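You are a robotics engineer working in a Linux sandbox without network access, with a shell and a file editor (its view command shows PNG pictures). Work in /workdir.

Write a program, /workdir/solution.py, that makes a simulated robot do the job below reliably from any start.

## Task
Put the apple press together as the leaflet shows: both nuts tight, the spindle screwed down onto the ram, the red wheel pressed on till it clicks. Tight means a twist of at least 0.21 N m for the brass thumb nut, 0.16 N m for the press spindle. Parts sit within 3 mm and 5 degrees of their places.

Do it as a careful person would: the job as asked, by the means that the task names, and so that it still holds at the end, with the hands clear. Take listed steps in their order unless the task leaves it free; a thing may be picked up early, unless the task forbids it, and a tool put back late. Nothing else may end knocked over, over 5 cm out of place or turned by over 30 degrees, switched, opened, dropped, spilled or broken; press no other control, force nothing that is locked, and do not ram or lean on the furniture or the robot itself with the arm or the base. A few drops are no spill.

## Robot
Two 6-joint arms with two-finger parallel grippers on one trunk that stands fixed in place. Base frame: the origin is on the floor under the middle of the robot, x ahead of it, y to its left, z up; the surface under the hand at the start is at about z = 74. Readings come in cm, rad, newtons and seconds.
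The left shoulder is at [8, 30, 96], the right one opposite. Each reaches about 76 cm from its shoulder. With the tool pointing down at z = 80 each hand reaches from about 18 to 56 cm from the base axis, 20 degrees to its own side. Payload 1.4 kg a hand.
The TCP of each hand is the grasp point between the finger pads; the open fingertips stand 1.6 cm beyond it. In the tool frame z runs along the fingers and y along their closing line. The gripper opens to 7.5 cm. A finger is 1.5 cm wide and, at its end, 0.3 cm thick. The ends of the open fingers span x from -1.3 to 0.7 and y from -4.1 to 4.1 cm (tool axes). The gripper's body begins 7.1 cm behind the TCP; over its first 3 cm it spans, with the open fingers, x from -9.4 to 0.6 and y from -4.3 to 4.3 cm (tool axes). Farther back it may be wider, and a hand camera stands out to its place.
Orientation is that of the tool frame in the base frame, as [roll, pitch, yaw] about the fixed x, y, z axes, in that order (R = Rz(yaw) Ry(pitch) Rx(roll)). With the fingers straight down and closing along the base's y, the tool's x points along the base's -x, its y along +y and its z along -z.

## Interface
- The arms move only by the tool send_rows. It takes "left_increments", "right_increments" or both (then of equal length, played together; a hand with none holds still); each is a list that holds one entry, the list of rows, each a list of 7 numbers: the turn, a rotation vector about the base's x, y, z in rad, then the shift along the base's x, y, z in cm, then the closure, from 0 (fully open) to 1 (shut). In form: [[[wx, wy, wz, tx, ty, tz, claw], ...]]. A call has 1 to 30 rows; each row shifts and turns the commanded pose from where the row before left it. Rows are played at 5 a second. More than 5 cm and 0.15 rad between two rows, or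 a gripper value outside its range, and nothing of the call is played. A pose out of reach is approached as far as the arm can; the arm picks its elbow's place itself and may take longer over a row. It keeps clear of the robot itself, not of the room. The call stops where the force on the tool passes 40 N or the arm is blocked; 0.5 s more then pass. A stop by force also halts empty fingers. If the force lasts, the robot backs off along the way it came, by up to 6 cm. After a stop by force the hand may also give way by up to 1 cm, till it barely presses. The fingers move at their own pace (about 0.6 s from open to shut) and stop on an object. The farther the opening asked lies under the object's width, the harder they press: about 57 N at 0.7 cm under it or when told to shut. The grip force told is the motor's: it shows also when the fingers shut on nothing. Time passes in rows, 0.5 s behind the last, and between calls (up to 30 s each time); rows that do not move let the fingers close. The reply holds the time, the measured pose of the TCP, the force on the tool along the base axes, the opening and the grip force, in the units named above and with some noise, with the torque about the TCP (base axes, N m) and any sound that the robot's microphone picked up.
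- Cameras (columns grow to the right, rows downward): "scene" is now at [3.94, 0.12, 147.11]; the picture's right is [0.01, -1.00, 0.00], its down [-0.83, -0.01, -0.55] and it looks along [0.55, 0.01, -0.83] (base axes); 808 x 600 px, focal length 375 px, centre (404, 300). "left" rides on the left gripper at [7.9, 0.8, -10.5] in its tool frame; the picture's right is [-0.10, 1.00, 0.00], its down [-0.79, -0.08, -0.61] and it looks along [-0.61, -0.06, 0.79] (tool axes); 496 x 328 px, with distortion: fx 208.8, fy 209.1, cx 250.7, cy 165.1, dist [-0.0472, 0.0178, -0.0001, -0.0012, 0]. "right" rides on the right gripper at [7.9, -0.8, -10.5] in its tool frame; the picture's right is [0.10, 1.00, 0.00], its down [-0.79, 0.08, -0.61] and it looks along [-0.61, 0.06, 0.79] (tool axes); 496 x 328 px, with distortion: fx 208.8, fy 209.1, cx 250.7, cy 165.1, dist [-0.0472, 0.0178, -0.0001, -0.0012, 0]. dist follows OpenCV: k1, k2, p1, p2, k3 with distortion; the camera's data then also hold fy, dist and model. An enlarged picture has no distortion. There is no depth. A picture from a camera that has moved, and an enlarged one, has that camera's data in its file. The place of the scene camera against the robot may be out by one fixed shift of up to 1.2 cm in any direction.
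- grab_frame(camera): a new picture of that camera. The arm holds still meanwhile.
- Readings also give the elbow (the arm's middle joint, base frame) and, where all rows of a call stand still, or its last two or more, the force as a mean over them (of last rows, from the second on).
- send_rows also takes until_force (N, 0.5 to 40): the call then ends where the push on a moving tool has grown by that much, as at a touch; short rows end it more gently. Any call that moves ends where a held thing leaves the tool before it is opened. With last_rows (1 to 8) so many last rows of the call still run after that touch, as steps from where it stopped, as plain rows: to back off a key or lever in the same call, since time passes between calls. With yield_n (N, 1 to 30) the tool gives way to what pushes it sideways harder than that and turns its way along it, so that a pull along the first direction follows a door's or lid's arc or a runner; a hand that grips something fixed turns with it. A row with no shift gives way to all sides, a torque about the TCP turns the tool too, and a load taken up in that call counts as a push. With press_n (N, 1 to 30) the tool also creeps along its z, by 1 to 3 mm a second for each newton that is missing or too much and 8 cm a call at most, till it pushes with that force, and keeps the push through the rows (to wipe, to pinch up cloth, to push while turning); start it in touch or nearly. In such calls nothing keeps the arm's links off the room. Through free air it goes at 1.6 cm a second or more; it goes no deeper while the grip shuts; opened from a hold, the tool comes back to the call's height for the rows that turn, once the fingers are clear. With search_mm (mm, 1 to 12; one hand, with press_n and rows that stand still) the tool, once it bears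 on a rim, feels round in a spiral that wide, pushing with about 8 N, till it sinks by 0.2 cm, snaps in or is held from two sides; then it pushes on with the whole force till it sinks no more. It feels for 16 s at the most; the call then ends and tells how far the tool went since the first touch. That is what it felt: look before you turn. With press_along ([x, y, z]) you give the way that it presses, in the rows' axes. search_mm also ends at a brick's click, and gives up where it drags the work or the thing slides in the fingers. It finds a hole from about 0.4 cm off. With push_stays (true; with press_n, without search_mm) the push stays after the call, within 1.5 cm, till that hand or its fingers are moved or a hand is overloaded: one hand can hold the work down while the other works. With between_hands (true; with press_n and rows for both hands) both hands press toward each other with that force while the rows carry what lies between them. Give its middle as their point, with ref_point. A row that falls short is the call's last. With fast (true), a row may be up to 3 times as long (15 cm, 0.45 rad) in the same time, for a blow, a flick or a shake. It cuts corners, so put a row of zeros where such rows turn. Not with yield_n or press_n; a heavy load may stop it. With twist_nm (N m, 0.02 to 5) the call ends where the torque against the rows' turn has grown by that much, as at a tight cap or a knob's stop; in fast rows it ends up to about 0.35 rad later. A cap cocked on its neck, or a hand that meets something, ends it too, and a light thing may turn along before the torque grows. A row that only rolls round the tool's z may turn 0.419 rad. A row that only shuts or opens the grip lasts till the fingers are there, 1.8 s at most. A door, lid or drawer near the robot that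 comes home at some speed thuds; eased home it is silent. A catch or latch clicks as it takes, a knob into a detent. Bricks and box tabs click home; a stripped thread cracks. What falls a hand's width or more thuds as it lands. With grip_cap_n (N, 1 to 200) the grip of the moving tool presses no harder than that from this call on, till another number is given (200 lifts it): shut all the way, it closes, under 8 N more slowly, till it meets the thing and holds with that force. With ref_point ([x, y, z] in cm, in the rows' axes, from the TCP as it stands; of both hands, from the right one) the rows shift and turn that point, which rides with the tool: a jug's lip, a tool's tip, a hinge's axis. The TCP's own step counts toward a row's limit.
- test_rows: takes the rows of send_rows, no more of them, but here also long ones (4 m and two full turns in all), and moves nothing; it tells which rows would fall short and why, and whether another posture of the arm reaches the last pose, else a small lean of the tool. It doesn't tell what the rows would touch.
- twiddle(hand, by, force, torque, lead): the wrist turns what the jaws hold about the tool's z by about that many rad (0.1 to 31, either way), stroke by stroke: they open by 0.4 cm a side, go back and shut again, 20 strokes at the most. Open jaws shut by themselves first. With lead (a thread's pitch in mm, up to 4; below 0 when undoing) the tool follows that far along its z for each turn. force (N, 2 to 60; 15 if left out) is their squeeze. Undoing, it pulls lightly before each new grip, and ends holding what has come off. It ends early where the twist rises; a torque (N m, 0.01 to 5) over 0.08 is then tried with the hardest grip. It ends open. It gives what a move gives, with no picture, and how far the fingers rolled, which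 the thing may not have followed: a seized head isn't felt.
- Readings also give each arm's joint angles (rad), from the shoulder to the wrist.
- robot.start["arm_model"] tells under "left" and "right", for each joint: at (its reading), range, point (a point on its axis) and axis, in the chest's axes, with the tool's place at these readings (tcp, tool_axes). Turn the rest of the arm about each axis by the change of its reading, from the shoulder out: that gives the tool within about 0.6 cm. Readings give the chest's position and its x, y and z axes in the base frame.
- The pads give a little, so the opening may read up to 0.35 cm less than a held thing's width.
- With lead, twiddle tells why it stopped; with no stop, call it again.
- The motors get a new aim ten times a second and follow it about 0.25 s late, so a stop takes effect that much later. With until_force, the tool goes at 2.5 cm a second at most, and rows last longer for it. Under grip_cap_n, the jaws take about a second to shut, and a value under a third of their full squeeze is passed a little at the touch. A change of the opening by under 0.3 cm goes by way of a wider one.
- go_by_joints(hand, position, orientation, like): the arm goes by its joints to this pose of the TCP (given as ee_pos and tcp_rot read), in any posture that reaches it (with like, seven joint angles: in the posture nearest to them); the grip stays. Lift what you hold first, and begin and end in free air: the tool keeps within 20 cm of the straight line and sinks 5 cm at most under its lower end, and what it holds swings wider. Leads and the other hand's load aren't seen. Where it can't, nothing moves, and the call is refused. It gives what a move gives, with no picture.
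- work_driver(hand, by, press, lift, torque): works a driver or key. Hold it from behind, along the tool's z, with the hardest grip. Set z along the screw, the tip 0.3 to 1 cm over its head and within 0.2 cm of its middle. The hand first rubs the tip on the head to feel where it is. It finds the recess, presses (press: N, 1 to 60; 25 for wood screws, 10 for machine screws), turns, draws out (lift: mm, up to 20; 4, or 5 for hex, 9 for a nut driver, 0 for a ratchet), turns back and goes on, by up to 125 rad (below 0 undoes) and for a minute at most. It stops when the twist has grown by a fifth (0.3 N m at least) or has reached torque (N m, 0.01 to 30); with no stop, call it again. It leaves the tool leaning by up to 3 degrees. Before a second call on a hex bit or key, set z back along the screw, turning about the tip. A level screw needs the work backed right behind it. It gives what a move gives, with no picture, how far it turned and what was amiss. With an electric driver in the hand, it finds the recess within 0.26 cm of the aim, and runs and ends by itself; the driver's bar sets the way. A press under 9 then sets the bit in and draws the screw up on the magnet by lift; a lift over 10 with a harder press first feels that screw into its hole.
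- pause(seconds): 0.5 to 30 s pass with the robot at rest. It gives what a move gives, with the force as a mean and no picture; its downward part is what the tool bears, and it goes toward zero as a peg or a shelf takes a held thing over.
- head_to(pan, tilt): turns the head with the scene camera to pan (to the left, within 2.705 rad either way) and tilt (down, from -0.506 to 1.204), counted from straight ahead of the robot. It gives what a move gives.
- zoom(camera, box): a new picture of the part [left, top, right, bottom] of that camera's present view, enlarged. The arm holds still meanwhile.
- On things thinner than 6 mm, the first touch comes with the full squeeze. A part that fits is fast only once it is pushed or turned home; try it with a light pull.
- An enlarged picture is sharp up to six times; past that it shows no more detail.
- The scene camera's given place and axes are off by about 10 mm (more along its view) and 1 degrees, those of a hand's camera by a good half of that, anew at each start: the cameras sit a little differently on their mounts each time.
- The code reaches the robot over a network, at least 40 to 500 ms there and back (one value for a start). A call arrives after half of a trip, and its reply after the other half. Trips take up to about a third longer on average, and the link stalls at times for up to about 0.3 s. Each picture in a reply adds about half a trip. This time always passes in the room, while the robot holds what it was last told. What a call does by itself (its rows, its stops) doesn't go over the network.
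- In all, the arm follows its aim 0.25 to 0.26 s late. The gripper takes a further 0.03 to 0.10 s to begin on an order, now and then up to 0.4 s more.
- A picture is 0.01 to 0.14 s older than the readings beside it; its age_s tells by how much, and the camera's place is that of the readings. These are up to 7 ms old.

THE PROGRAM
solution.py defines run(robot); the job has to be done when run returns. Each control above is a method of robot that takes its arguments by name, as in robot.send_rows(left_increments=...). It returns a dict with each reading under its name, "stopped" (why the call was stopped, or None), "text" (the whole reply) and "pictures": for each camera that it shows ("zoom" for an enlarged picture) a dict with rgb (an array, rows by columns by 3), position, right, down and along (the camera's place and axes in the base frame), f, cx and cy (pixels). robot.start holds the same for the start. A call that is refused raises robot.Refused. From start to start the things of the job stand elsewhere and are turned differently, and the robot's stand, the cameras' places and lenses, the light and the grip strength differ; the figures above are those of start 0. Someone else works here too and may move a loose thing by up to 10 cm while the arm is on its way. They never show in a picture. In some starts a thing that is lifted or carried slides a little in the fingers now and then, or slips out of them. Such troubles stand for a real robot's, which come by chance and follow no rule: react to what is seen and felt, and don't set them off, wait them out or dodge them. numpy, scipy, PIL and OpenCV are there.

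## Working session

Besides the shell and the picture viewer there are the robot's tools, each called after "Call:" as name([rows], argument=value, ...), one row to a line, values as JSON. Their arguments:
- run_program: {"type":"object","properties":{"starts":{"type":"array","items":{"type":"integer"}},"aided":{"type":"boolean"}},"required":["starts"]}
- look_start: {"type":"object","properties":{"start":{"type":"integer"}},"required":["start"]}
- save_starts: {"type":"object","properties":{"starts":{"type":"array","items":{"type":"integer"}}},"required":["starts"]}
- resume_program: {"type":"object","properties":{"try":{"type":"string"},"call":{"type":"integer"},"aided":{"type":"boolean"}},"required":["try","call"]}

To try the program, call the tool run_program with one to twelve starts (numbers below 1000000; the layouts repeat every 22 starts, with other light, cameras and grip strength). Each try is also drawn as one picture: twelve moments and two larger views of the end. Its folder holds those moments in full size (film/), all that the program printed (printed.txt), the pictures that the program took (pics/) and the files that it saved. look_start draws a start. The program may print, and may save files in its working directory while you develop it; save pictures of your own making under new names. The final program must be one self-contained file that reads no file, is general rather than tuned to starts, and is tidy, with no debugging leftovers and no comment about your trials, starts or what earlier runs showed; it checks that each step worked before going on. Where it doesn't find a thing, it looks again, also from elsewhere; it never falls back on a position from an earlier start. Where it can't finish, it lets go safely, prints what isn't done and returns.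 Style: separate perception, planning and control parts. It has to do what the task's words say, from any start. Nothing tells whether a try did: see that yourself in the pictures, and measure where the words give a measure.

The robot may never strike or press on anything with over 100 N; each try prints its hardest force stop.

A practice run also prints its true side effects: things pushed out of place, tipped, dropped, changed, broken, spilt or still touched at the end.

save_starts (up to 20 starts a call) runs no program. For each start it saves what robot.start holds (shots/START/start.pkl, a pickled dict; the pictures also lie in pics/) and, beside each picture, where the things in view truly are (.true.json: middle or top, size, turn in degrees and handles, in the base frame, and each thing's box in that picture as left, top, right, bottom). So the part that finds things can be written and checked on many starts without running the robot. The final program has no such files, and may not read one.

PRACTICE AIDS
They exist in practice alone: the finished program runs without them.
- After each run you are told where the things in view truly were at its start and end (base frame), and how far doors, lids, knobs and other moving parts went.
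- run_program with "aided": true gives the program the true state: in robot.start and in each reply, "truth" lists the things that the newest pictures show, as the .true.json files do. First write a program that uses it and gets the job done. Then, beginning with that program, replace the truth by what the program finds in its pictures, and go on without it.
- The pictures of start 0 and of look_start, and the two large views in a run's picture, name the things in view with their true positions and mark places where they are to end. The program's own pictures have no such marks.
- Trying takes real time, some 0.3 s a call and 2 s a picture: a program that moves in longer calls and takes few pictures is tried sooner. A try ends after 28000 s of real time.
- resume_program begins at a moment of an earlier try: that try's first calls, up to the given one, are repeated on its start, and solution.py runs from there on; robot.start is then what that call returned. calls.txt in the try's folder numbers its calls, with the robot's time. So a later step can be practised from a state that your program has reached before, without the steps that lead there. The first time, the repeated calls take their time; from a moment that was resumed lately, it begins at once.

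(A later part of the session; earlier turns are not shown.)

Call:
run_program(starts=[0,1])

```text
start 0: the program ran to its end; ended at 10 s after 10 calls; force stops 0; side effects: none; picture: runs/013_start0/film.png
truly, at the start (base frame, cm): oak stave middle [34.3, 33.3, 79.6], turned -90.0 degrees; oak stave middle [34.3, 29.1, 79.6], turned -90.0 degrees; oak stave middle [34.3, 24.9, 79.6], turned -90.0 degrees; oak stave middle [34.3, 20.7, 79.6], turned -90.0 degrees; oak stave middle [39.5, 33.3, 79.6], turned -90.0 degrees; oak stave middle [39.5, 29.1, 79.6], turned -90.0 degrees; oak stave middle [39.5, 24.9, 79.6], turned -90.0 degrees; oak stave middle [39.5, 20.7, 79.6], turned -90.0 degrees; oak stave middle [44.7, 33.3, 79.6], turned -90.0 degrees; oak stave middle [44.7, 29.1, 79.6], turned -90.0 degrees; oak stave middle [44.7, 24.9, 79.6], turned -90.0 degrees; oak stave middle [44.7, 20.7, 79.6], turned -90.0 degrees; black hoop middle [58.7, 24.9, 74.8], turned 89.0 degrees; flanged hoop middle [63.2, -29.2, 74.8], turned 173.0 degrees; pressing ram middle [40.4, -19.7, 78.9], turned 99.0 degrees; cross beam middle [30.8, -25.8, 75.6], turned -90.0 degrees
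truly, at the end (base frame, cm): oak stave middle [34.3, 33.3, 79.6], turned -90.0 degrees; oak stave middle [34.3, 29.1, 79.6], turned -90.0 degrees; oak stave middle [34.3, 24.9, 79.6], turned -90.0 degrees; oak stave middle [34.3, 20.7, 79.6], turned -90.0 degrees; oak stave middle [39.5, 33.3, 79.6], turned -90.0 degrees; oak stave middle [39.5, 29.1, 79.6], turned -90.0 degrees; oak stave middle [39.5, 24.9, 79.6], turned -90.0 degrees; oak stave middle [39.5, 20.7, 79.6], turned -90.0 degrees; oak stave middle [44.7, 33.3, 79.6], turned -90.0 degrees; oak stave middle [44.7, 29.1, 79.6], turned -90.0 degrees; oak stave middle [44.7, 24.9, 79.6], turned -90.0 degrees; oak stave middle [44.7, 20.7, 79.6], turned -90.0 degrees; black hoop middle [58.7, 24.9, 74.8], turned 89.0 degrees; flanged hoop middle [63.2, -29.2, 74.8], turned 173.0 degrees; cross beam middle [30.8, -25.8, 75.6], turned -90.0 degrees; brass thumb nut middle [47.9, -35.8, 74.8], turned -45.0 degrees
None

start 1: the program ran to its end; ended at 12 s after 10 calls; force stops 0; side effects: none; picture: runs/013_start1/film.png
truly, at the start (base frame, cm): oak stave middle [39.3, 38.3, 79.6], turned -90.0 degrees; oak stave middle [39.3, 34.1, 79.6], turned -90.0 degrees; oak stave middle [39.3, 29.9, 79.6], turned -90.0 degrees; oak stave middle [39.3, 25.7, 79.6], turned -90.0 degrees; oak stave middle [44.5, 38.3, 79.6], turned -90.0 degrees; oak stave middle [44.5, 34.1, 79.6], turned -90.0 degrees; oak stave middle [44.5, 29.9, 79.6], turned -90.0 degrees; oak stave middle [44.5, 25.7, 79.6], turned -90.0 degrees; oak stave middle [49.7, 38.3, 79.6], turned -90.0 degrees; oak stave middle [49.7, 34.1, 79.6], turned -90.0 degrees; oak stave middle [49.7, 29.9, 79.6], turned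 -90.0 degrees; oak stave middle [49.7, 25.7, 79.6], turned -90.0 degrees; black hoop middle [62.9, 32.0, 74.8], turned 66.0 degrees; flanged hoop middle [64.4, -19.7, 74.8], turned -91.0 degrees; pressing ram middle [41.8, 0.7, 78.9], turned 59.0 degrees; cross beam middle [39.3, -30.9, 75.6], turned -75.0 degrees
truly, at the end (base frame, cm): oak stave middle [39.3, 38.3, 79.6], turned -90.0 degrees; oak stave middle [39.3, 34.1, 79.6], turned -90.0 degrees; oak stave middle [39.3, 29.9, 79.6], turned -90.0 degrees; oak stave middle [39.3, 25.7, 79.6], turned -90.0 degrees; oak stave middle [44.5, 38.3, 79.6], turned -90.0 degrees; oak stave middle [44.5, 34.1, 79.6], turned -90.0 degrees; oak stave middle [44.5, 29.9, 79.6], turned -90.0 degrees; oak stave middle [44.5, 25.7, 79.6], turned -90.0 degrees; oak stave middle [49.7, 38.3, 79.6], turned -90.0 degrees; oak stave middle [49.7, 34.1, 79.6], turned -90.0 degrees; oak stave middle [49.7, 29.9, 79.6], turned -90.0 degrees; oak stave middle [49.7, 25.7, 79.6], turned -90.0 degrees; black hoop middle [62.9, 32.0, 74.8], turned 66.0 degrees; flanged hoop middle [64.4, -19.7, 74.8], turned -91.0 degrees; pressing ram middle [41.8, 0.7, 78.9], turned 59.0 degrees; cross beam middle [39.3, -30.9, 75.6], turned -75.0 degrees
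None
```

Call:
run_program(starts=[2,3,4,5,6,7,8,9,10])

```text
start 2: the program ran to its end; ended at 10 s after 10 calls; force stops 0; side effects: none; picture: runs/014_start2/film.png
truly, at the start (base frame, cm): oak stave middle [39.3, 18.3, 79.6], turned -90.0 degrees; oak stave middle [39.3, 14.1, 79.6], turned -90.0 degrees; oak stave middle [39.3, 9.9, 79.6], turned -90.0 degrees; oak stave middle [39.3, 5.7, 79.6], turned -90.0 degrees; oak stave middle [44.5, 18.3, 79.6], turned -90.0 degrees; oak stave middle [44.5, 14.1, 79.6], turned -90.0 degrees; oak stave middle [44.5, 9.9, 79.6], turned -90.0 degrees; oak stave middle [44.5, 5.7, 79.6], turned -90.0 degrees; oak stave middle [49.7, 18.3, 79.6], turned -90.0 degrees; oak stave middle [49.7, 14.1, 79.6], turned -90.0 degrees; oak stave middle [49.7, 9.9, 79.6], turned -90.0 degrees; oak stave middle [49.7, 5.7, 79.6], turned -90.0 degrees; black hoop middle [64.1, 26.5, 74.8], turned 79.0 degrees; flanged hoop middle [62.9, -40.4, 74.8], turned -93.0 degrees; pressing ram middle [47.4, -34.7, 78.9], turned -91.0 degrees; cross beam middle [47.9, -54.0, 75.6], turned -2.0 degrees
truly, at the end (base frame, cm): oak stave middle [39.3, 18.3, 79.6], turned -90.0 degrees; oak stave middle [39.3, 14.1, 79.6], turned -90.0 degrees; oak stave middle [39.3, 9.9, 79.6], turned -90.0 degrees; oak stave middle [39.3, 5.7, 79.6], turned -90.0 degrees; oak stave middle [44.5, 18.3, 79.6], turned -90.0 degrees; oak stave middle [44.5, 14.1, 79.6], turned -90.0 degrees; oak stave middle [44.5, 9.9, 79.6], turned -90.0 degrees; oak stave middle [44.5, 5.7, 79.6], turned -90.0 degrees; oak stave middle [49.7, 14.1, 79.6], turned -90.0 degrees; oak stave middle [49.7, 9.9, 79.6], turned -90.0 degrees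; oak stave middle [49.7, 5.7, 79.6], turned -90.0 degrees; black hoop middle [64.1, 26.5, 74.8], turned 79.0 degrees; flanged hoop middle [62.9, -40.4, 74.8], turned -93.0 degrees; pressing ram middle [47.4, -34.7, 78.9], turned -91.0 degrees; cross beam middle [47.9, -54.0, 75.6], turned -2.0 degrees; brass thumb nut middle [47.6, -61.1, 74.8], turned 66.0 degrees
None

start 3: the program ran to its end; ended at 10 s after 10 calls; force stops 0; side effects: none; picture: runs/014_start3/film.png
truly, at the start (base frame, cm): oak stave middle [34.3, 23.3, 79.6], turned -90.0 degrees; oak stave middle [34.3, 19.1, 79.6], turned -90.0 degrees; oak stave middle [34.3, 14.9, 79.6], turned -90.0 degrees; oak stave middle [34.3, 10.7, 79.6], turned -90.0 degrees; oak stave middle [39.5, 23.3, 79.6], turned -90.0 degrees; oak stave middle [39.5, 19.1, 79.6], turned -90.0 degrees; oak stave middle [39.5, 14.9, 79.6], turned -90.0 degrees; oak stave middle [39.5, 10.7, 79.6], turned -90.0 degrees; oak stave middle [44.7, 23.3, 79.6], turned -90.0 degrees; oak stave middle [44.7, 19.1, 79.6], turned -90.0 degrees; oak stave middle [44.7, 14.9, 79.6], turned -90.0 degrees; oak stave middle [44.7, 10.7, 79.6], turned -90.0 degrees; black hoop middle [58.3, 19.4, 74.8], turned 109.0 degrees; flanged hoop middle [51.5, -32.4, 74.8], turned 170.0 degrees; pressing ram middle [35.8, -1.2, 78.9], turned -82.0 degrees; cross beam middle [34.7, -32.7, 75.6], turned -89.0 degrees
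truly, at the end (base frame, cm): oak stave middle [34.3, 23.3, 79.6], turned -90.0 degrees; oak stave middle [34.3, 19.1, 79.6], turned -90.0 degrees; oak stave middle [34.3, 14.9, 79.6], turned -90.0 degrees; oak stave middle [34.3, 10.7, 79.6], turned -90.0 degrees; oak stave middle [39.5, 23.3, 79.6], turned -90.0 degrees; oak stave middle [39.5, 19.1, 79.6], turned -90.0 degrees; oak stave middle [39.5, 14.9, 79.6], turned -90.0 degrees; oak stave middle [39.5, 10.7, 79.6], turned -90.0 degrees; oak stave middle [44.7, 23.3, 79.6], turned -90.0 degrees; oak stave middle [44.7, 19.1, 79.6], turned -90.0 degrees; oak stave middle [44.7, 14.9, 79.6], turned -90.0 degrees; oak stave middle [44.7, 10.7, 79.6], turned -90.0 degrees; black hoop middle [58.3, 19.4, 74.8], turned 109.0 degrees; flanged hoop middle [51.5, -32.4, 74.8], turned 170.0 degrees; pressing ram middle [35.8, -1.2, 78.9], turned -82.0 degrees; cross beam middle [34.7, -32.7, 75.6], turned -89.0 degrees
None

start 4: the program ran to its end; ended at 8 s after 10 calls; force stops 0; side effects: none; picture: runs/014_start4/film.png
truly, at the start (base frame, cm): oak stave middle [34.3, 33.3, 79.6], turned -90.0 degrees; oak stave middle [34.3, 29.1, 79.6], turned -90.0 degrees; oak stave middle [34.3, 24.9, 79.6], turned -90.0 degrees; oak stave middle [34.3, 20.7, 79.6], turned -90.0 degrees; oak stave middle [39.5, 33.3, 79.6], turned -90.0 degrees; oak stave middle [39.5, 29.1, 79.6], turned -90.0 degrees; oak stave middle [39.5, 24.9, 79.6], turned -90.0 degrees; oak stave middle [39.5, 20.7, 79.6], turned -90.0 degrees; oak stave middle [44.7, 33.3, 79.6], turned -90.0 degrees; oak stave middle [44.7, 29.1, 79.6], turned -90.0 degrees; oak stave middle [44.7, 24.9, 79.6], turned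 -90.0 degrees; oak stave middle [44.7, 20.7, 79.6], turned -90.0 degrees; black hoop middle [62.1, 36.3, 74.8], turned 109.0 degrees; flanged hoop middle [37.8, -2.3, 74.8], turned 80.0 degrees; pressing ram middle [49.5, -49.3, 78.9], turned 176.0 degrees; cross beam middle [34.9, -34.3, 75.6], turned -94.0 degrees
truly, at the end (base frame, cm): oak stave middle [34.3, 33.3, 79.6], turned -90.0 degrees; oak stave middle [34.3, 29.1, 79.6], turned -90.0 degrees; oak stave middle [34.3, 24.9, 79.6], turned -90.0 degrees; oak stave middle [34.3, 20.7, 79.6], turned -90.0 degrees; oak stave middle [39.5, 33.3, 79.6], turned -90.0 degrees; oak stave middle [39.5, 29.1, 79.6], turned -90.0 degrees; oak stave middle [39.5, 24.9, 79.6], turned -90.0 degrees; oak stave middle [39.5, 20.7, 79.6], turned -90.0 degrees; oak stave middle [44.7, 33.3, 79.6], turned -90.0 degrees; oak stave middle [44.7, 29.1, 79.6], turned -90.0 degrees; oak stave middle [44.7, 24.9, 79.6], turned -90.0 degrees; oak stave middle [44.7, 20.7, 79.6], turned -90.0 degrees; black hoop middle [62.1, 36.3, 74.8], turned 109.0 degrees; flanged hoop middle [37.8, -2.3, 74.8], turned 80.0 degrees; pressing ram middle [49.5, -49.3, 78.9], turned 176.0 degrees; cross beam middle [34.9, -34.3, 75.6], turned -94.0 degrees
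None

start 5: the program ran to its end; ended at 9 s after 10 calls; force stops 0; side effects: none; picture: runs/014_start5/film.png
truly, at the start (base frame, cm): oak stave middle [29.3, 23.3, 79.6], turned -90.0 degrees; oak stave middle [29.3, 19.1, 79.6], turned -90.0 degrees; oak stave middle [29.3, 14.9, 79.6], turned -90.0 degrees; oak stave middle [29.3, 10.7, 79.6], turned -90.0 degrees; oak stave middle [34.5, 23.3, 79.6], turned -90.0 degrees; oak stave middle [34.5, 19.1, 79.6], turned -90.0 degrees; oak stave middle [34.5, 14.9, 79.6], turned -90.0 degrees; oak stave middle [34.5, 10.7, 79.6], turned -90.0 degrees; oak stave middle [39.7, 23.3, 79.6], turned -90.0 degrees; oak stave middle [39.7, 19.1, 79.6], turned -90.0 degrees; oak stave middle [39.7, 14.9, 79.6], turned -90.0 degrees; oak stave middle [39.7, 10.7, 79.6], turned -90.0 degrees; black hoop middle [56.9, 15.4, 74.8], turned 42.0 degrees; flanged hoop middle [58.6, -28.5, 74.8], turned -75.0 degrees; pressing ram middle [44.9, -60.1, 78.9], turned 90.0 degrees; cross beam middle [31.1, -29.1, 75.6], turned 61.0 degrees
truly, at the end (base frame, cm): oak stave middle [29.3, 19.1, 79.6], turned -90.0 degrees; oak stave middle [29.3, 14.9, 79.6], turned -90.0 degrees; oak stave middle [29.3, 10.7, 79.6], turned -90.0 degrees; oak stave middle [34.5, 23.3, 79.6], turned -90.0 degrees; oak stave middle [34.5, 19.1, 79.6], turned -90.0 degrees; oak stave middle [34.5, 14.9, 79.6], turned -90.0 degrees; oak stave middle [34.5, 10.7, 79.6], turned -90.0 degrees; oak stave middle [39.7, 23.3, 79.6], turned -90.0 degrees; oak stave middle [39.7, 19.1, 79.6], turned -90.0 degrees; oak stave middle [39.7, 14.9, 79.6], turned -90.0 degrees; oak stave middle [39.7, 10.7, 79.6], turned -90.0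 degrees; black hoop middle [56.9, 15.4, 74.8], turned 42.0 degrees; flanged hoop middle [58.6, -28.5, 74.8], turned -75.0 degrees; pressing ram middle [44.9, -60.1, 78.9], turned 90.0 degrees; cross beam middle [31.1, -29.1, 75.6], turned 61.0 degrees; brass thumb nut middle [31.5, -51.2, 74.8], turned 113.0 degrees
None

start 6: the program ran to its end; ended at 8 s after 10 calls; force stops 0; side effects: none; picture: runs/014_start6/film.png
truly, at the start (base frame, cm): oak stave middle [34.3, 28.3, 79.6], turned -90.0 degrees; oak stave middle [34.3, 24.1, 79.6], turned -90.0 degrees; oak stave middle [34.3, 19.9, 79.6], turned -90.0 degrees; oak stave middle [34.3, 15.7, 79.6], turned -90.0 degrees; oak stave middle [39.5, 28.3, 79.6], turned -90.0 degrees; oak stave middle [39.5, 24.1, 79.6], turned -90.0 degrees; oak stave middle [39.5, 19.9, 79.6], turned -90.0 degrees; oak stave middle [39.5, 15.7, 79.6], turned -90.0 degrees; oak stave middle [44.7, 28.3, 79.6], turned -90.0 degrees; oak stave middle [44.7, 24.1, 79.6], turned -90.0 degrees; oak stave middle [44.7, 19.9, 79.6], turned -90.0 degrees; oak stave middle [44.7, 15.7, 79.6], turned -90.0 degrees; black hoop middle [62.2, 32.6, 74.8], turned 40.0 degrees; flanged hoop middle [68.3, -36.1, 74.8], turned 161.0 degrees; pressing ram middle [49.9, -27.0, 78.9], turned -99.0 degrees; cross beam middle [33.9, -33.9, 75.6], turned -91.0 degrees
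truly, at the end (base frame, cm): oak stave middle [34.3, 28.3, 79.6], turned -90.0 degrees; oak stave middle [34.3, 24.1, 79.6], turned -90.0 degrees; oak stave middle [34.3, 19.9, 79.6], turned -90.0 degrees; oak stave middle [34.3, 15.7, 79.6], turned -90.0 degrees; oak stave middle [39.5, 28.3, 79.6], turned -90.0 degrees; oak stave middle [39.5, 24.1, 79.6], turned -90.0 degrees; oak stave middle [39.5, 19.9, 79.6], turned -90.0 degrees; oak stave middle [39.5, 15.7, 79.6], turned -90.0 degrees; oak stave middle [44.7, 28.3, 79.6], turned -90.0 degrees; oak stave middle [44.7, 24.1, 79.6], turned -90.0 degrees; oak stave middle [44.7, 19.9, 79.6], turned -90.0 degrees; oak stave middle [44.7, 15.7, 79.6], turned -90.0 degrees; black hoop middle [62.2, 32.6, 74.8], turned 40.0 degrees; flanged hoop middle [68.3, -36.1, 74.8], turned 161.0 degrees; pressing ram middle [49.9, -27.0, 78.9], turned -99.0 degrees; cross beam middle [33.9, -33.9, 75.6], turned -91.0 degrees
None

start 7: the program ran to its end; ended at 9 s after 10 calls; force stops 0; side effects: none; picture: runs/014_start7/film.png
truly, at the start (base frame, cm): oak stave middle [34.3, 33.3, 79.6], turned -90.0 degrees; oak stave middle [34.3, 29.1, 79.6], turned -90.0 degrees; oak stave middle [34.3, 24.9, 79.6], turned -90.0 degrees; oak stave middle [34.3, 20.7, 79.6], turned -90.0 degrees; oak stave middle [39.5, 33.3, 79.6], turned -90.0 degrees; oak stave middle [39.5, 29.1, 79.6], turned -90.0 degrees; oak stave middle [39.5, 24.9, 79.6], turned -90.0 degrees; oak stave middle [39.5, 20.7, 79.6], turned -90.0 degrees; oak stave middle [44.7, 33.3, 79.6], turned -90.0 degrees; oak stave middle [44.7, 29.1, 79.6], turned -90.0 degrees; oak stave middle [44.7, 24.9, 79.6], turned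 -90.0 degrees; oak stave middle [44.7, 20.7, 79.6], turned -90.0 degrees; black hoop middle [66.8, 29.8, 74.8], turned -12.0 degrees; flanged hoop middle [49.1, -22.5, 74.8], turned 168.0 degrees; pressing ram middle [38.1, 1.8, 78.9], turned 63.0 degrees; cross beam middle [34.8, -26.6, 75.6], turned -88.0 degrees
truly, at the end (base frame, cm): oak stave middle [34.3, 33.3, 79.6], turned -90.0 degrees; oak stave middle [34.3, 29.1, 79.6], turned -90.0 degrees; oak stave middle [34.3, 24.9, 79.6], turned -90.0 degrees; oak stave middle [34.3, 20.7, 79.6], turned -90.0 degrees; oak stave middle [39.5, 33.3, 79.6], turned -90.0 degrees; oak stave middle [39.5, 29.1, 79.6], turned -90.0 degrees; oak stave middle [39.5, 24.9, 79.6], turned -90.0 degrees; oak stave middle [39.5, 20.7, 79.6], turned -90.0 degrees; oak stave middle [44.7, 33.3, 79.6], turned -90.0 degrees; oak stave middle [44.7, 29.1, 79.6], turned -90.0 degrees; oak stave middle [44.7, 24.9, 79.6], turned -90.0 degrees; oak stave middle [44.7, 20.7, 79.6], turned -90.0 degrees; black hoop middle [66.8, 29.8, 74.8], turned -12.0 degrees; pressing ram middle [38.1, 1.8, 78.9], turned 63.0 degrees; cross beam middle [34.8, -26.6, 75.6], turned -88.0 degrees; brass thumb nut middle [58.2, -42.9, 74.8], turned 150.0 degrees
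None

start 8: the program ran to its end; ended at 7 s after 10 calls; force stops 0; side effects: none; picture: runs/014_start8/film.png
truly, at the start (base frame, cm): oak stave middle [44.3, 28.3, 79.6], turned -90.0 degrees; oak stave middle [44.3, 24.1, 79.6], turned -90.0 degrees; oak stave middle [44.3, 19.9, 79.6], turned -90.0 degrees; oak stave middle [44.3, 15.7, 79.6], turned -90.0 degrees; oak stave middle [49.5, 28.3, 79.6], turned -90.0 degrees; oak stave middle [49.5, 24.1, 79.6], turned -90.0 degrees; oak stave middle [49.5, 19.9, 79.6], turned -90.0 degrees; oak stave middle [49.5, 15.7, 79.6], turned -90.0 degrees; oak stave middle [54.7, 28.3, 79.6], turned -90.0 degrees; oak stave middle [54.7, 24.1, 79.6], turned -90.0 degrees; oak stave middle [54.7, 19.9, 79.6], turned -90.0 degrees; oak stave middle [54.7, 15.7, 79.6], turned -90.0 degrees; black hoop middle [71.5, 26.6, 74.8], turned 161.0 degrees; flanged hoop middle [71.1, -28.7, 74.8], turned 107.0 degrees; pressing ram middle [55.3, -28.0, 78.9], turned -89.0 degrees; cross beam middle [44.8, -28.9, 75.6], turned -89.0 degrees
truly, at the end (base frame, cm): oak stave middle [44.3, 28.3, 79.6], turned -90.0 degrees; oak stave middle [44.3, 24.1, 79.6], turned -90.0 degrees; oak stave middle [44.3, 19.9, 79.6], turned -90.0 degrees; oak stave middle [44.3, 15.7, 79.6], turned -90.0 degrees; oak stave middle [49.5, 28.3, 79.6], turned -90.0 degrees; oak stave middle [49.5, 24.1, 79.6], turned -90.0 degrees; oak stave middle [49.5, 15.7, 79.6], turned -90.0 degrees; oak stave middle [54.7, 28.3, 79.6], turned -90.0 degrees; oak stave middle [54.7, 24.1, 79.6], turned -90.0 degrees; oak stave middle [54.7, 19.9, 79.6], turned -90.0 degrees; black hoop middle [71.5, 26.6, 74.8], turned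 161.0 degrees; flanged hoop middle [71.1, -28.7, 74.8], turned 107.0 degrees; cross beam middle [44.8, -28.9, 75.6], turned -89.0 degrees; brass thumb nut middle [60.5, -43.9, 74.8], turned 58.0 degrees; press spindle middle [46.4, -4.1, 79.1], turned -47.0 degrees
None

start 9: the program ran to its end; ended at 12 s after 10 calls; force stops 0; side effects: none; picture: runs/014_start9/film.png
truly, at the start (base frame, cm): oak stave middle [34.3, 38.3, 79.6], turned -90.0 degrees; oak stave middle [34.3, 34.1, 79.6], turned -90.0 degrees; oak stave middle [34.3, 29.9, 79.6], turned -90.0 degrees; oak stave middle [34.3, 25.7, 79.6], turned -90.0 degrees; oak stave middle [39.5, 38.3, 79.6], turned -90.0 degrees; oak stave middle [39.5, 34.1, 79.6], turned -90.0 degrees; oak stave middle [39.5, 29.9, 79.6], turned -90.0 degrees; oak stave middle [39.5, 25.7, 79.6], turned -90.0 degrees; oak stave middle [44.7, 38.3, 79.6], turned -90.0 degrees; oak stave middle [44.7, 34.1, 79.6], turned -90.0 degrees; oak stave middle [44.7, 29.9, 79.6], turned -90.0 degrees; oak stave middle [44.7, 25.7, 79.6], turned -90.0 degrees; black hoop middle [64.6, 39.6, 74.8], turned -6.0 degrees; flanged hoop middle [56.3, -20.5, 74.8], turned 175.0 degrees; pressing ram middle [34.2, 2.4, 78.9], turned 2.0 degrees; cross beam middle [33.4, -23.1, 75.6], turned -89.0 degrees
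truly, at the end (base frame, cm): oak stave middle [34.3, 38.3, 79.6], turned -90.0 degrees; oak stave middle [34.3, 34.1, 79.6], turned -90.0 degrees; oak stave middle [34.3, 29.9, 79.6], turned -90.0 degrees; oak stave middle [34.3, 25.7, 79.6], turned -90.0 degrees; oak stave middle [39.5, 38.3, 79.6], turned -90.0 degrees; oak stave middle [39.5, 34.1, 79.6], turned -90.0 degrees; oak stave middle [39.5, 29.9, 79.6], turned -90.0 degrees; oak stave middle [39.5, 25.7, 79.6], turned -90.0 degrees; oak stave middle [44.7, 38.3, 79.6], turned -90.0 degrees; oak stave middle [44.7, 34.1, 79.6], turned -90.0 degrees; oak stave middle [44.7, 29.9, 79.6], turned -90.0 degrees; oak stave middle [44.7, 25.7, 79.6], turned -90.0 degrees; black hoop middle [64.6, 39.6, 74.8], turned -6.0 degrees; flanged hoop middle [56.3, -20.5, 74.8], turned 175.0 degrees; pressing ram middle [34.2, 2.4, 78.9], turned 2.0 degrees; cross beam middle [33.4, -23.1, 75.6], turned -89.0 degrees
None

start 10: the program ran to its end; ended at 9 s after 10 calls; force stops 0; side effects: none; picture: runs/014_start10/film.png
truly, at the start (base frame, cm): oak stave middle [34.3, 28.3, 79.6], turned -90.0 degrees; oak stave middle [34.3, 24.1, 79.6], turned -90.0 degrees; oak stave middle [34.3, 19.9, 79.6], turned -90.0 degrees; oak stave middle [34.3, 15.7, 79.6], turned -90.0 degrees; oak stave middle [39.5, 28.3, 79.6], turned -90.0 degrees; oak stave middle [39.5, 24.1, 79.6], turned -90.0 degrees; oak stave middle [39.5, 19.9, 79.6], turned -90.0 degrees; oak stave middle [39.5, 15.7, 79.6], turned -90.0 degrees; oak stave middle [44.7, 28.3, 79.6], turned -90.0 degrees; oak stave middle [44.7, 24.1, 79.6], turned -90.0 degrees; oak stave middle [44.7, 19.9, 79.6], turned -90.0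 degrees; oak stave middle [44.7, 15.7, 79.6], turned -90.0 degrees; black hoop middle [66.3, 20.6, 74.8], turned 174.0 degrees; flanged hoop middle [62.3, -27.1, 74.8], turned -123.0 degrees; pressing ram middle [38.5, 3.5, 78.9], turned 178.0 degrees; cross beam middle [33.5, -32.6, 75.6], turned -85.0 degrees
truly, at the end (base frame, cm): oak stave middle [34.3, 28.3, 79.6], turned -90.0 degrees; oak stave middle [34.3, 24.1, 79.6], turned -90.0 degrees; oak stave middle [34.3, 19.9, 79.6], turned -90.0 degrees; oak stave middle [34.3, 15.7, 79.6], turned -90.0 degrees; oak stave middle [39.5, 28.3, 79.6], turned -90.0 degrees; oak stave middle [39.5, 24.1, 79.6], turned -90.0 degrees; oak stave middle [39.5, 19.9, 79.6], turned -90.0 degrees; oak stave middle [39.5, 15.7, 79.6], turned -90.0 degrees; oak stave middle [44.7, 28.3, 79.6], turned -90.0 degrees; oak stave middle [44.7, 24.1, 79.6], turned -90.0 degrees; oak stave middle [44.7, 19.9, 79.6], turned -90.0 degrees; oak stave middle [44.7, 15.7, 79.6], turned -90.0 degrees; black hoop middle [66.3, 20.6, 74.8], turned 174.0 degrees; flanged hoop middle [62.3, -27.1, 74.8], turned -123.0 degrees; pressing ram middle [38.5, 3.5, 78.9], turned 178.0 degrees; cross beam middle [33.5, -32.6, 75.6], turned -85.0 degrees
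None
```

Call:
run_program(starts=[11,12,13,14,15,16,17,18,19])

```text
start 11: the program ran to its end; ended at 8 s after 10 calls; force stops 0; side effects: none; picture: runs/015_start11/film.png
truly, at the start (base frame, cm): oak stave middle [39.3, 38.3, 79.6], turned -90.0 degrees; oak stave middle [39.3, 34.1, 79.6], turned -90.0 degrees; oak stave middle [39.3, 29.9, 79.6], turned -90.0 degrees; oak stave middle [39.3, 25.7, 79.6], turned -90.0 degrees; oak stave middle [44.5, 38.3, 79.6], turned -90.0 degrees; oak stave middle [44.5, 34.1, 79.6], turned -90.0 degrees; oak stave middle [44.5, 29.9, 79.6], turned -90.0 degrees; oak stave middle [44.5, 25.7, 79.6], turned -90.0 degrees; oak stave middle [49.7, 38.3, 79.6], turned -90.0 degrees; oak stave middle [49.7, 34.1, 79.6], turned -90.0 degrees; oak stave middle [49.7, 29.9, 79.6], turned -90.0 degrees; oak stave middle [49.7, 25.7, 79.6], turned -90.0 degrees; black hoop middle [72.5, 41.5, 74.8], turned 129.0 degrees; flanged hoop middle [63.2, -16.2, 74.8], turned 3.0 degrees; pressing ram middle [41.9, 7.3, 78.9], turned -94.0 degrees; cross beam middle [40.4, -21.7, 75.6], turned -87.0 degrees
truly, at the end (base frame, cm): oak stave middle [39.3, 38.3, 79.6], turned -90.0 degrees; oak stave middle [39.3, 34.1, 79.6], turned -90.0 degrees; oak stave middle [39.3, 29.9, 79.6], turned -90.0 degrees; oak stave middle [39.3, 25.7, 79.6], turned -90.0 degrees; oak stave middle [44.5, 38.3, 79.6], turned -90.0 degrees; oak stave middle [44.5, 34.1, 79.6], turned -90.0 degrees; oak stave middle [44.5, 29.9, 79.6], turned -90.0 degrees; oak stave middle [44.5, 25.7, 79.6], turned -90.0 degrees; oak stave middle [49.7, 34.1, 79.6], turned -90.0 degrees; oak stave middle [49.7, 29.9, 79.6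], turned -90.0 degrees; oak stave middle [49.7, 25.7, 79.6], turned -90.0 degrees; black hoop middle [72.5, 41.5, 74.8], turned 129.0 degrees; flanged hoop middle [63.2, -16.2, 74.8], turned 3.0 degrees; pressing ram middle [41.9, 7.3, 78.9], turned -94.0 degrees; cross beam middle [40.4, -21.7, 75.6], turned -87.0 degrees; brass thumb nut middle [59.2, -38.1, 74.8], turned -131.0 degrees
None

start 12: the program ran to its end; ended at 9 s after 10 calls; force stops 0; side effects: none; picture: runs/015_start12/film.png
truly, at the start (base frame, cm): oak stave middle [34.3, 33.3, 79.6], turned -90.0 degrees; oak stave middle [34.3, 29.1, 79.6], turned -90.0 degrees; oak stave middle [34.3, 24.9, 79.6], turned -90.0 degrees; oak stave middle [34.3, 20.7, 79.6], turned -90.0 degrees; oak stave middle [39.5, 33.3, 79.6], turned -90.0 degrees; oak stave middle [39.5, 29.1, 79.6], turned -90.0 degrees; oak stave middle [39.5, 24.9, 79.6], turned -90.0 degrees; oak stave middle [39.5, 20.7, 79.6], turned -90.0 degrees; oak stave middle [44.7, 33.3, 79.6], turned -90.0 degrees; oak stave middle [44.7, 29.1, 79.6], turned -90.0 degrees; oak stave middle [44.7, 24.9, 79.6], turned -90.0 degrees; oak stave middle [44.7, 20.7, 79.6], turned -90.0 degrees; black hoop middle [36.8, 4.9, 74.8], turned -42.0 degrees; flanged hoop middle [60.1, -26.0, 74.8], turned -173.0 degrees; pressing ram middle [43.5, -21.0, 78.9], turned -90.0 degrees; cross beam middle [33.1, -30.5, 75.6], turned -80.0 degrees
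truly, at the end (base frame, cm): oak stave middle [34.3, 33.3, 79.6], turned -90.0 degrees; oak stave middle [34.3, 29.1, 79.6], turned -90.0 degrees; oak stave middle [34.3, 24.9, 79.6], turned -90.0 degrees; oak stave middle [34.3, 20.7, 79.6], turned -90.0 degrees; oak stave middle [39.5, 33.3, 79.6], turned -90.0 degrees; oak stave middle [39.5, 29.1, 79.6], turned -90.0 degrees; oak stave middle [39.5, 24.9, 79.6], turned -90.0 degrees; oak stave middle [39.5, 20.7, 79.6], turned -90.0 degrees; oak stave middle [44.7, 33.3, 79.6], turned -90.0 degrees; oak stave middle [44.7, 29.1, 79.6], turned -90.0 degrees; oak stave middle [44.7, 24.9, 79.6], turned -90.0 degrees; oak stave middle [44.7, 20.7, 79.6], turned -90.0 degrees; black hoop middle [36.8, 4.9, 74.8], turned -42.0 degrees; flanged hoop middle [60.1, -26.0, 74.8], turned -173.0 degrees; cross beam middle [33.1, -30.5, 75.6], turned -80.0 degrees; brass thumb nut middle [46.1, -44.5, 74.8], turned -82.0 degrees
None

start 13: the program ran to its end; ended at 8 s after 10 calls; force stops 0; side effects: none; picture: runs/015_start13/film.png
truly, at the start (base frame, cm): oak stave middle [34.3, 33.3, 79.6], turned -90.0 degrees; oak stave middle [34.3, 29.1, 79.6], turned -90.0 degrees; oak stave middle [34.3, 24.9, 79.6], turned -90.0 degrees; oak stave middle [34.3, 20.7, 79.6], turned -90.0 degrees; oak stave middle [39.5, 33.3, 79.6], turned -90.0 degrees; oak stave middle [39.5, 29.1, 79.6], turned -90.0 degrees; oak stave middle [39.5, 24.9, 79.6], turned -90.0 degrees; oak stave middle [39.5, 20.7, 79.6], turned -90.0 degrees; oak stave middle [44.7, 33.3, 79.6], turned -90.0 degrees; oak stave middle [44.7, 29.1, 79.6], turned -90.0 degrees; oak stave middle [44.7, 24.9, 79.6],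 turned -90.0 degrees; oak stave middle [44.7, 20.7, 79.6], turned -90.0 degrees; black hoop middle [58.0, 26.5, 74.8], turned -4.0 degrees; flanged hoop middle [61.8, -23.1, 74.8], turned -82.0 degrees; pressing ram middle [42.3, -18.7, 78.9], turned 3.0 degrees; cross beam middle [31.6, -27.2, 75.6], turned -89.0 degrees
truly, at the end (base frame, cm): oak stave middle [34.3, 33.3, 79.6], turned -90.0 degrees; oak stave middle [34.3, 29.1, 79.6], turned -90.0 degrees; oak stave middle [34.3, 24.9, 79.6], turned -90.0 degrees; oak stave middle [34.3, 20.7, 79.6], turned -90.0 degrees; oak stave middle [39.5, 33.3, 79.6], turned -90.0 degrees; oak stave middle [39.5, 29.1, 79.6], turned -90.0 degrees; oak stave middle [39.5, 24.9, 79.6], turned -90.0 degrees; oak stave middle [39.5, 20.7, 79.6], turned -90.0 degrees; oak stave middle [44.7, 33.3, 79.6], turned -90.0 degrees; oak stave middle [44.7, 29.1, 79.6], turned -90.0 degrees; oak stave middle [44.7, 24.9, 79.6], turned -90.0 degrees; oak stave middle [44.7, 20.7, 79.6], turned -90.0 degrees; black hoop middle [58.0, 26.5, 74.8], turned -4.0 degrees; flanged hoop middle [61.8, -23.1, 74.8], turned -82.0 degrees; cross beam middle [31.6, -27.2, 75.6], turned -89.0 degrees; brass thumb nut middle [76.4, -30.2, 74.8], turned 169.0 degrees
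None

start 14: the program ran to its end; ended at 7 s after 10 calls; force stops 0; side effects: none; picture: runs/015_start14/film.png
truly, at the start (base frame, cm): oak stave middle [34.3, 33.3, 79.6], turned -90.0 degrees; oak stave middle [34.3, 29.1, 79.6], turned -90.0 degrees; oak stave middle [34.3, 24.9, 79.6], turned -90.0 degrees; oak stave middle [34.3, 20.7, 79.6], turned -90.0 degrees; oak stave middle [39.5, 33.3, 79.6], turned -90.0 degrees; oak stave middle [39.5, 29.1, 79.6], turned -90.0 degrees; oak stave middle [39.5, 24.9, 79.6], turned -90.0 degrees; oak stave middle [39.5, 20.7, 79.6], turned -90.0 degrees; oak stave middle [44.7, 33.3, 79.6], turned -90.0 degrees; oak stave middle [44.7, 29.1, 79.6], turned -90.0 degrees; oak stave middle [44.7, 24.9, 79.6], turned -90.0 degrees; oak stave middle [44.7, 20.7, 79.6], turned -90.0 degrees; black hoop middle [58.7, 30.8, 74.8], turned 104.0 degrees; flanged hoop middle [64.1, -22.3, 74.8], turned -87.0 degrees; pressing ram middle [35.3, 1.1, 78.9], turned -19.0 degrees; cross beam middle [35.0, -31.1, 75.6], turned 102.0 degrees
truly, at the end (base frame, cm): oak stave middle [34.3, 33.3, 79.6], turned -90.0 degrees; oak stave middle [34.3, 29.1, 79.6], turned -90.0 degrees; oak stave middle [34.3, 24.9, 79.6], turned -90.0 degrees; oak stave middle [34.3, 20.7, 79.6], turned -90.0 degrees; oak stave middle [39.5, 33.3, 79.6], turned -90.0 degrees; oak stave middle [39.5, 29.1, 79.6], turned -90.0 degrees; oak stave middle [39.5, 24.9, 79.6], turned -90.0 degrees; oak stave middle [39.5, 20.7, 79.6], turned -90.0 degrees; oak stave middle [44.7, 33.3, 79.6], turned -90.0 degrees; oak stave middle [44.7, 29.1, 79.6], turned -90.0 degrees; oak stave middle [44.7, 24.9, 79.6], turned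 -90.0 degrees; oak stave middle [44.7, 20.7, 79.6], turned -90.0 degrees; black hoop middle [58.7, 30.8, 74.8], turned 104.0 degrees; flanged hoop middle [64.1, -22.3, 74.8], turned -87.0 degrees; pressing ram middle [35.3, 1.1, 78.9], turned -19.0 degrees; cross beam middle [35.0, -31.1, 75.6], turned 102.0 degrees
None

start 15: the program ran to its end; ended at 8 s after 10 calls; force stops 0; side effects: none; picture: runs/015_start15/film.png
truly, at the start (base frame, cm): oak stave middle [39.3, 33.3, 79.6], turned -90.0 degrees; oak stave middle [39.3, 29.1, 79.6], turned -90.0 degrees; oak stave middle [39.3, 24.9, 79.6], turned -90.0 degrees; oak stave middle [39.3, 20.7, 79.6], turned -90.0 degrees; oak stave middle [44.5, 33.3, 79.6], turned -90.0 degrees; oak stave middle [44.5, 29.1, 79.6], turned -90.0 degrees; oak stave middle [44.5, 24.9, 79.6], turned -90.0 degrees; oak stave middle [44.5, 20.7, 79.6], turned -90.0 degrees; oak stave middle [49.7, 33.3, 79.6], turned -90.0 degrees; oak stave middle [49.7, 29.1, 79.6], turned -90.0 degrees; oak stave middle [49.7, 24.9, 79.6], turned -90.0 degrees; oak stave middle [49.7, 20.7, 79.6], turned -90.0 degrees; black hoop middle [75.6, 35.1, 74.8], turned -163.0 degrees; flanged hoop middle [66.2, -25.1, 74.8], turned -99.0 degrees; pressing ram middle [42.2, -21.8, 78.9], turned -94.0 degrees; cross beam middle [41.0, -0.3, 75.6], turned 64.0 degrees
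truly, at the end (base frame, cm): oak stave middle [39.3, 33.3, 79.6], turned -90.0 degrees; oak stave middle [39.3, 29.1, 79.6], turned -90.0 degrees; oak stave middle [39.3, 24.9, 79.6], turned -90.0 degrees; oak stave middle [39.3, 20.7, 79.6], turned -90.0 degrees; oak stave middle [44.5, 33.3, 79.6], turned -90.0 degrees; oak stave middle [44.5, 29.1, 79.6], turned -90.0 degrees; oak stave middle [44.5, 24.9, 79.6], turned -90.0 degrees; oak stave middle [44.5, 20.7, 79.6], turned -90.0 degrees; oak stave middle [49.7, 33.3, 79.6], turned -90.0 degrees; oak stave middle [49.7, 29.1, 79.6], turned -90.0 degrees; oak stave middle [49.7, 24.9, 79.6], turned -90.0 degrees; black hoop middle [75.6, 35.1, 74.8], turned -163.0 degrees; flanged hoop middle [66.2, -25.1, 74.8], turned -99.0 degrees; cross beam middle [41.0, -0.3, 75.6], turned 64.0 degrees; brass thumb nut middle [55.6, -50.6, 74.8], turned 9.0 degrees; brass thumb nut middle [54.5, -36.5, 74.8], turned -38.0 degrees
None

start 16: the program ran to its end; ended at 8 s after 10 calls; force stops 0; side effects: none; picture: runs/015_start16/film.png
truly, at the start (base frame, cm): oak stave middle [44.3, 28.3, 79.6], turned -90.0 degrees; oak stave middle [44.3, 24.1, 79.6], turned -90.0 degrees; oak stave middle [44.3, 19.9, 79.6], turned -90.0 degrees; oak stave middle [44.3, 15.7, 79.6], turned -90.0 degrees; oak stave middle [49.5, 28.3, 79.6], turned -90.0 degrees; oak stave middle [49.5, 24.1, 79.6], turned -90.0 degrees; oak stave middle [49.5, 19.9, 79.6], turned -90.0 degrees; oak stave middle [49.5, 15.7, 79.6], turned -90.0 degrees; oak stave middle [54.7, 28.3, 79.6], turned -90.0 degrees; oak stave middle [54.7, 24.1, 79.6], turned -90.0 degrees; oak stave middle [54.7, 19.9, 79.6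], turned -90.0 degrees; oak stave middle [54.7, 15.7, 79.6], turned -90.0 degrees; black hoop middle [69.1, 18.0, 74.8], turned 127.0 degrees; flanged hoop middle [69.4, -25.3, 74.8], turned -17.0 degrees; pressing ram middle [46.9, -2.5, 78.9], turned -174.0 degrees; cross beam middle [42.6, -31.0, 75.6], turned -87.0 degrees
truly, at the end (base frame, cm): oak stave middle [44.3, 28.3, 79.6], turned -90.0 degrees; oak stave middle [44.3, 24.1, 79.6], turned -90.0 degrees; oak stave middle [44.3, 19.9, 79.6], turned -90.0 degrees; oak stave middle [44.3, 15.7, 79.6], turned -90.0 degrees; oak stave middle [49.5, 28.3, 79.6], turned -90.0 degrees; oak stave middle [49.5, 24.1, 79.6], turned -90.0 degrees; oak stave middle [54.7, 28.3, 79.6], turned -90.0 degrees; oak stave middle [54.7, 24.1, 79.6], turned -90.0 degrees; oak stave middle [54.7, 19.9, 79.6], turned -90.0 degrees; black hoop middle [69.1, 18.0, 74.8], turned 127.0 degrees; flanged hoop middle [69.4, -25.3, 74.8], turned -17.0 degrees; pressing ram middle [46.9, -2.5, 78.9], turned -174.0 degrees; cross beam middle [42.6, -31.0, 75.6], turned -87.0 degrees
None

start 17: the program ran to its end; ended at 11 s after 10 calls; force stops 0; side effects: none; picture: runs/015_start17/film.png
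truly, at the start (base frame, cm): oak stave middle [34.3, 33.3, 79.6], turned -90.0 degrees; oak stave middle [34.3, 29.1, 79.6], turned -90.0 degrees; oak stave middle [34.3, 24.9, 79.6], turned -90.0 degrees; oak stave middle [34.3, 20.7, 79.6], turned -90.0 degrees; oak stave middle [39.5, 33.3, 79.6], turned -90.0 degrees; oak stave middle [39.5, 29.1, 79.6], turned -90.0 degrees; oak stave middle [39.5, 24.9, 79.6], turned -90.0 degrees; oak stave middle [39.5, 20.7, 79.6], turned -90.0 degrees; oak stave middle [44.7, 33.3, 79.6], turned -90.0 degrees; oak stave middle [44.7, 29.1, 79.6], turned -90.0 degrees; oak stave middle [44.7, 24.9, 79.6], turned -90.0 degrees; oak stave middle [44.7, 20.7, 79.6], turned -90.0 degrees; black hoop middle [61.2, 29.0, 74.8], turned 165.0 degrees; flanged hoop middle [59.5, -23.6, 74.8], turned -89.0 degrees; pressing ram middle [42.3, 2.9, 78.9], turned -76.0 degrees; cross beam middle [48.1, -50.8, 75.6], turned -103.0 degrees
truly, at the end (base frame, cm): oak stave middle [34.3, 33.3, 79.6], turned -90.0 degrees; oak stave middle [34.3, 29.1, 79.6], turned -90.0 degrees; oak stave middle [34.3, 24.9, 79.6], turned -90.0 degrees; oak stave middle [34.3, 20.7, 79.6], turned -90.0 degrees; oak stave middle [39.5, 33.3, 79.6], turned -90.0 degrees; oak stave middle [39.5, 29.1, 79.6], turned -90.0 degrees; oak stave middle [39.5, 24.9, 79.6], turned -90.0 degrees; oak stave middle [39.5, 20.7, 79.6], turned -90.0 degrees; oak stave middle [44.7, 33.3, 79.6], turned -90.0 degrees; oak stave middle [44.7, 29.1, 79.6], turned -90.0 degrees; oak stave middle [44.7, 24.9, 79.6], turned -90.0 degrees; oak stave middle [44.7, 20.7, 79.6], turned -90.0 degrees; black hoop middle [61.2, 29.0, 74.8], turned 165.0 degrees; flanged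 hoop middle [59.5, -23.6, 74.8], turned -89.0 degrees; pressing ram middle [42.3, 2.9, 78.9], turned -76.0 degrees; cross beam middle [48.1, -50.8, 75.6], turned -103.0 degrees
None

start 18: the program ran to its end; ended at 11 s after 10 calls; force stops 0; side effects: none; picture: runs/015_start18/film.png
truly, at the start (base frame, cm): oak stave middle [44.3, 33.3, 79.6], turned -90.0 degrees; oak stave middle [44.3, 29.1, 79.6], turned -90.0 degrees; oak stave middle [44.3, 24.9, 79.6], turned -90.0 degrees; oak stave middle [44.3, 20.7, 79.6], turned -90.0 degrees; oak stave middle [49.5, 33.3, 79.6], turned -90.0 degrees; oak stave middle [49.5, 29.1, 79.6], turned -90.0 degrees; oak stave middle [49.5, 24.9, 79.6], turned -90.0 degrees; oak stave middle [49.5, 20.7, 79.6], turned -90.0 degrees; oak stave middle [54.7, 33.3, 79.6], turned -90.0 degrees; oak stave middle [54.7, 29.1, 79.6], turned -90.0 degrees; oak stave middle [54.7, 24.9, 79.6], turned -90.0 degrees; oak stave middle [54.7, 20.7, 79.6], turned -90.0 degrees; black hoop middle [69.6, 31.0, 74.8], turned 122.0 degrees; flanged hoop middle [68.2, -27.8, 74.8], turned -90.0 degrees; pressing ram middle [45.3, -11.6, 78.9], turned 83.0 degrees; cross beam middle [42.4, -33.4, 75.6], turned -95.0 degrees
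truly, at the end (base frame, cm): oak stave middle [44.3, 33.3, 79.6], turned -90.0 degrees; oak stave middle [44.3, 29.1, 79.6], turned -90.0 degrees; oak stave middle [44.3, 24.9, 79.6], turned -90.0 degrees; oak stave middle [44.3, 20.7, 79.6], turned -90.0 degrees; oak stave middle [49.5, 33.3, 79.6], turned -90.0 degrees; oak stave middle [49.5, 29.1, 79.6], turned -90.0 degrees; oak stave middle [49.5, 24.9, 79.6], turned -90.0 degrees; oak stave middle [49.5, 20.7, 79.6], turned -90.0 degrees; oak stave middle [54.7, 33.3, 79.6], turned -90.0 degrees; oak stave middle [54.7, 29.1, 79.6], turned -90.0 degrees; oak stave middle [54.7, 24.9, 79.6], turned -90.0 degrees; oak stave middle [54.7, 20.7, 79.6], turned -90.0 degrees; black hoop middle [69.6, 31.0, 74.8], turned 122.0 degrees; flanged hoop middle [68.2, -27.8, 74.8], turned -90.0 degrees; pressing ram middle [45.3, -11.6, 78.9], turned 83.0 degrees; cross beam middle [42.4, -33.4, 75.6], turned -95.0 degrees
None

start 19: the program ran to its end; ended at 11 s after 10 calls; force stops 0; side effects: none; picture: runs/015_start19/film.png
truly, at the start (base frame, cm): oak stave middle [29.3, 23.3, 79.6], turned -90.0 degrees; oak stave middle [29.3, 19.1, 79.6], turned -90.0 degrees; oak stave middle [29.3, 14.9, 79.6], turned -90.0 degrees; oak stave middle [29.3, 10.7, 79.6], turned -90.0 degrees; oak stave middle [34.5, 23.3, 79.6], turned -90.0 degrees; oak stave middle [34.5, 19.1, 79.6], turned -90.0 degrees; oak stave middle [34.5, 14.9, 79.6], turned -90.0 degrees; oak stave middle [34.5, 10.7, 79.6], turned -90.0 degrees; oak stave middle [39.7, 23.3, 79.6], turned -90.0 degrees; oak stave middle [39.7, 19.1, 79.6], turned -90.0 degrees; oak stave middle [39.7, 14.9, 79.6], turned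 -90.0 degrees; oak stave middle [39.7, 10.7, 79.6], turned -90.0 degrees; black hoop middle [64.4, 16.8, 74.8], turned 52.0 degrees; flanged hoop middle [33.6, -7.7, 74.8], turned 114.0 degrees; pressing ram middle [33.5, -27.8, 78.9], turned -54.0 degrees; cross beam middle [26.8, -50.3, 75.6], turned 81.0 degrees
truly, at the end (base frame, cm): oak stave middle [29.3, 23.3, 79.6], turned -90.0 degrees; oak stave middle [29.3, 19.1, 79.6], turned -90.0 degrees; oak stave middle [29.3, 14.9, 79.6], turned -90.0 degrees; oak stave middle [34.5, 23.3, 79.6], turned -90.0 degrees; oak stave middle [34.5, 19.1, 79.6], turned -90.0 degrees; oak stave middle [34.5, 14.9, 79.6], turned -90.0 degrees; oak stave middle [34.5, 10.7, 79.6], turned -90.0 degrees; oak stave middle [39.7, 23.3, 79.6], turned -90.0 degrees; oak stave middle [39.7, 19.1, 79.6], turned -90.0 degrees; oak stave middle [39.7, 14.9, 79.6], turned -90.0 degrees; oak stave middle [39.7, 10.7, 79.6], turned -90.0 degrees; black hoop middle [64.4, 16.8, 74.8], turned 52.0 degrees; flanged hoop middle [33.6, -7.7, 74.8], turned 114.0 degrees; pressing ram middle [33.5, -27.8, 78.9], turned -54.0 degrees; cross beam middle [26.8, -50.3, 75.6], turned 81.0 degrees; brass thumb nut middle [55.1, -56.2, 74.8], turned 161.0 degrees
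None
```

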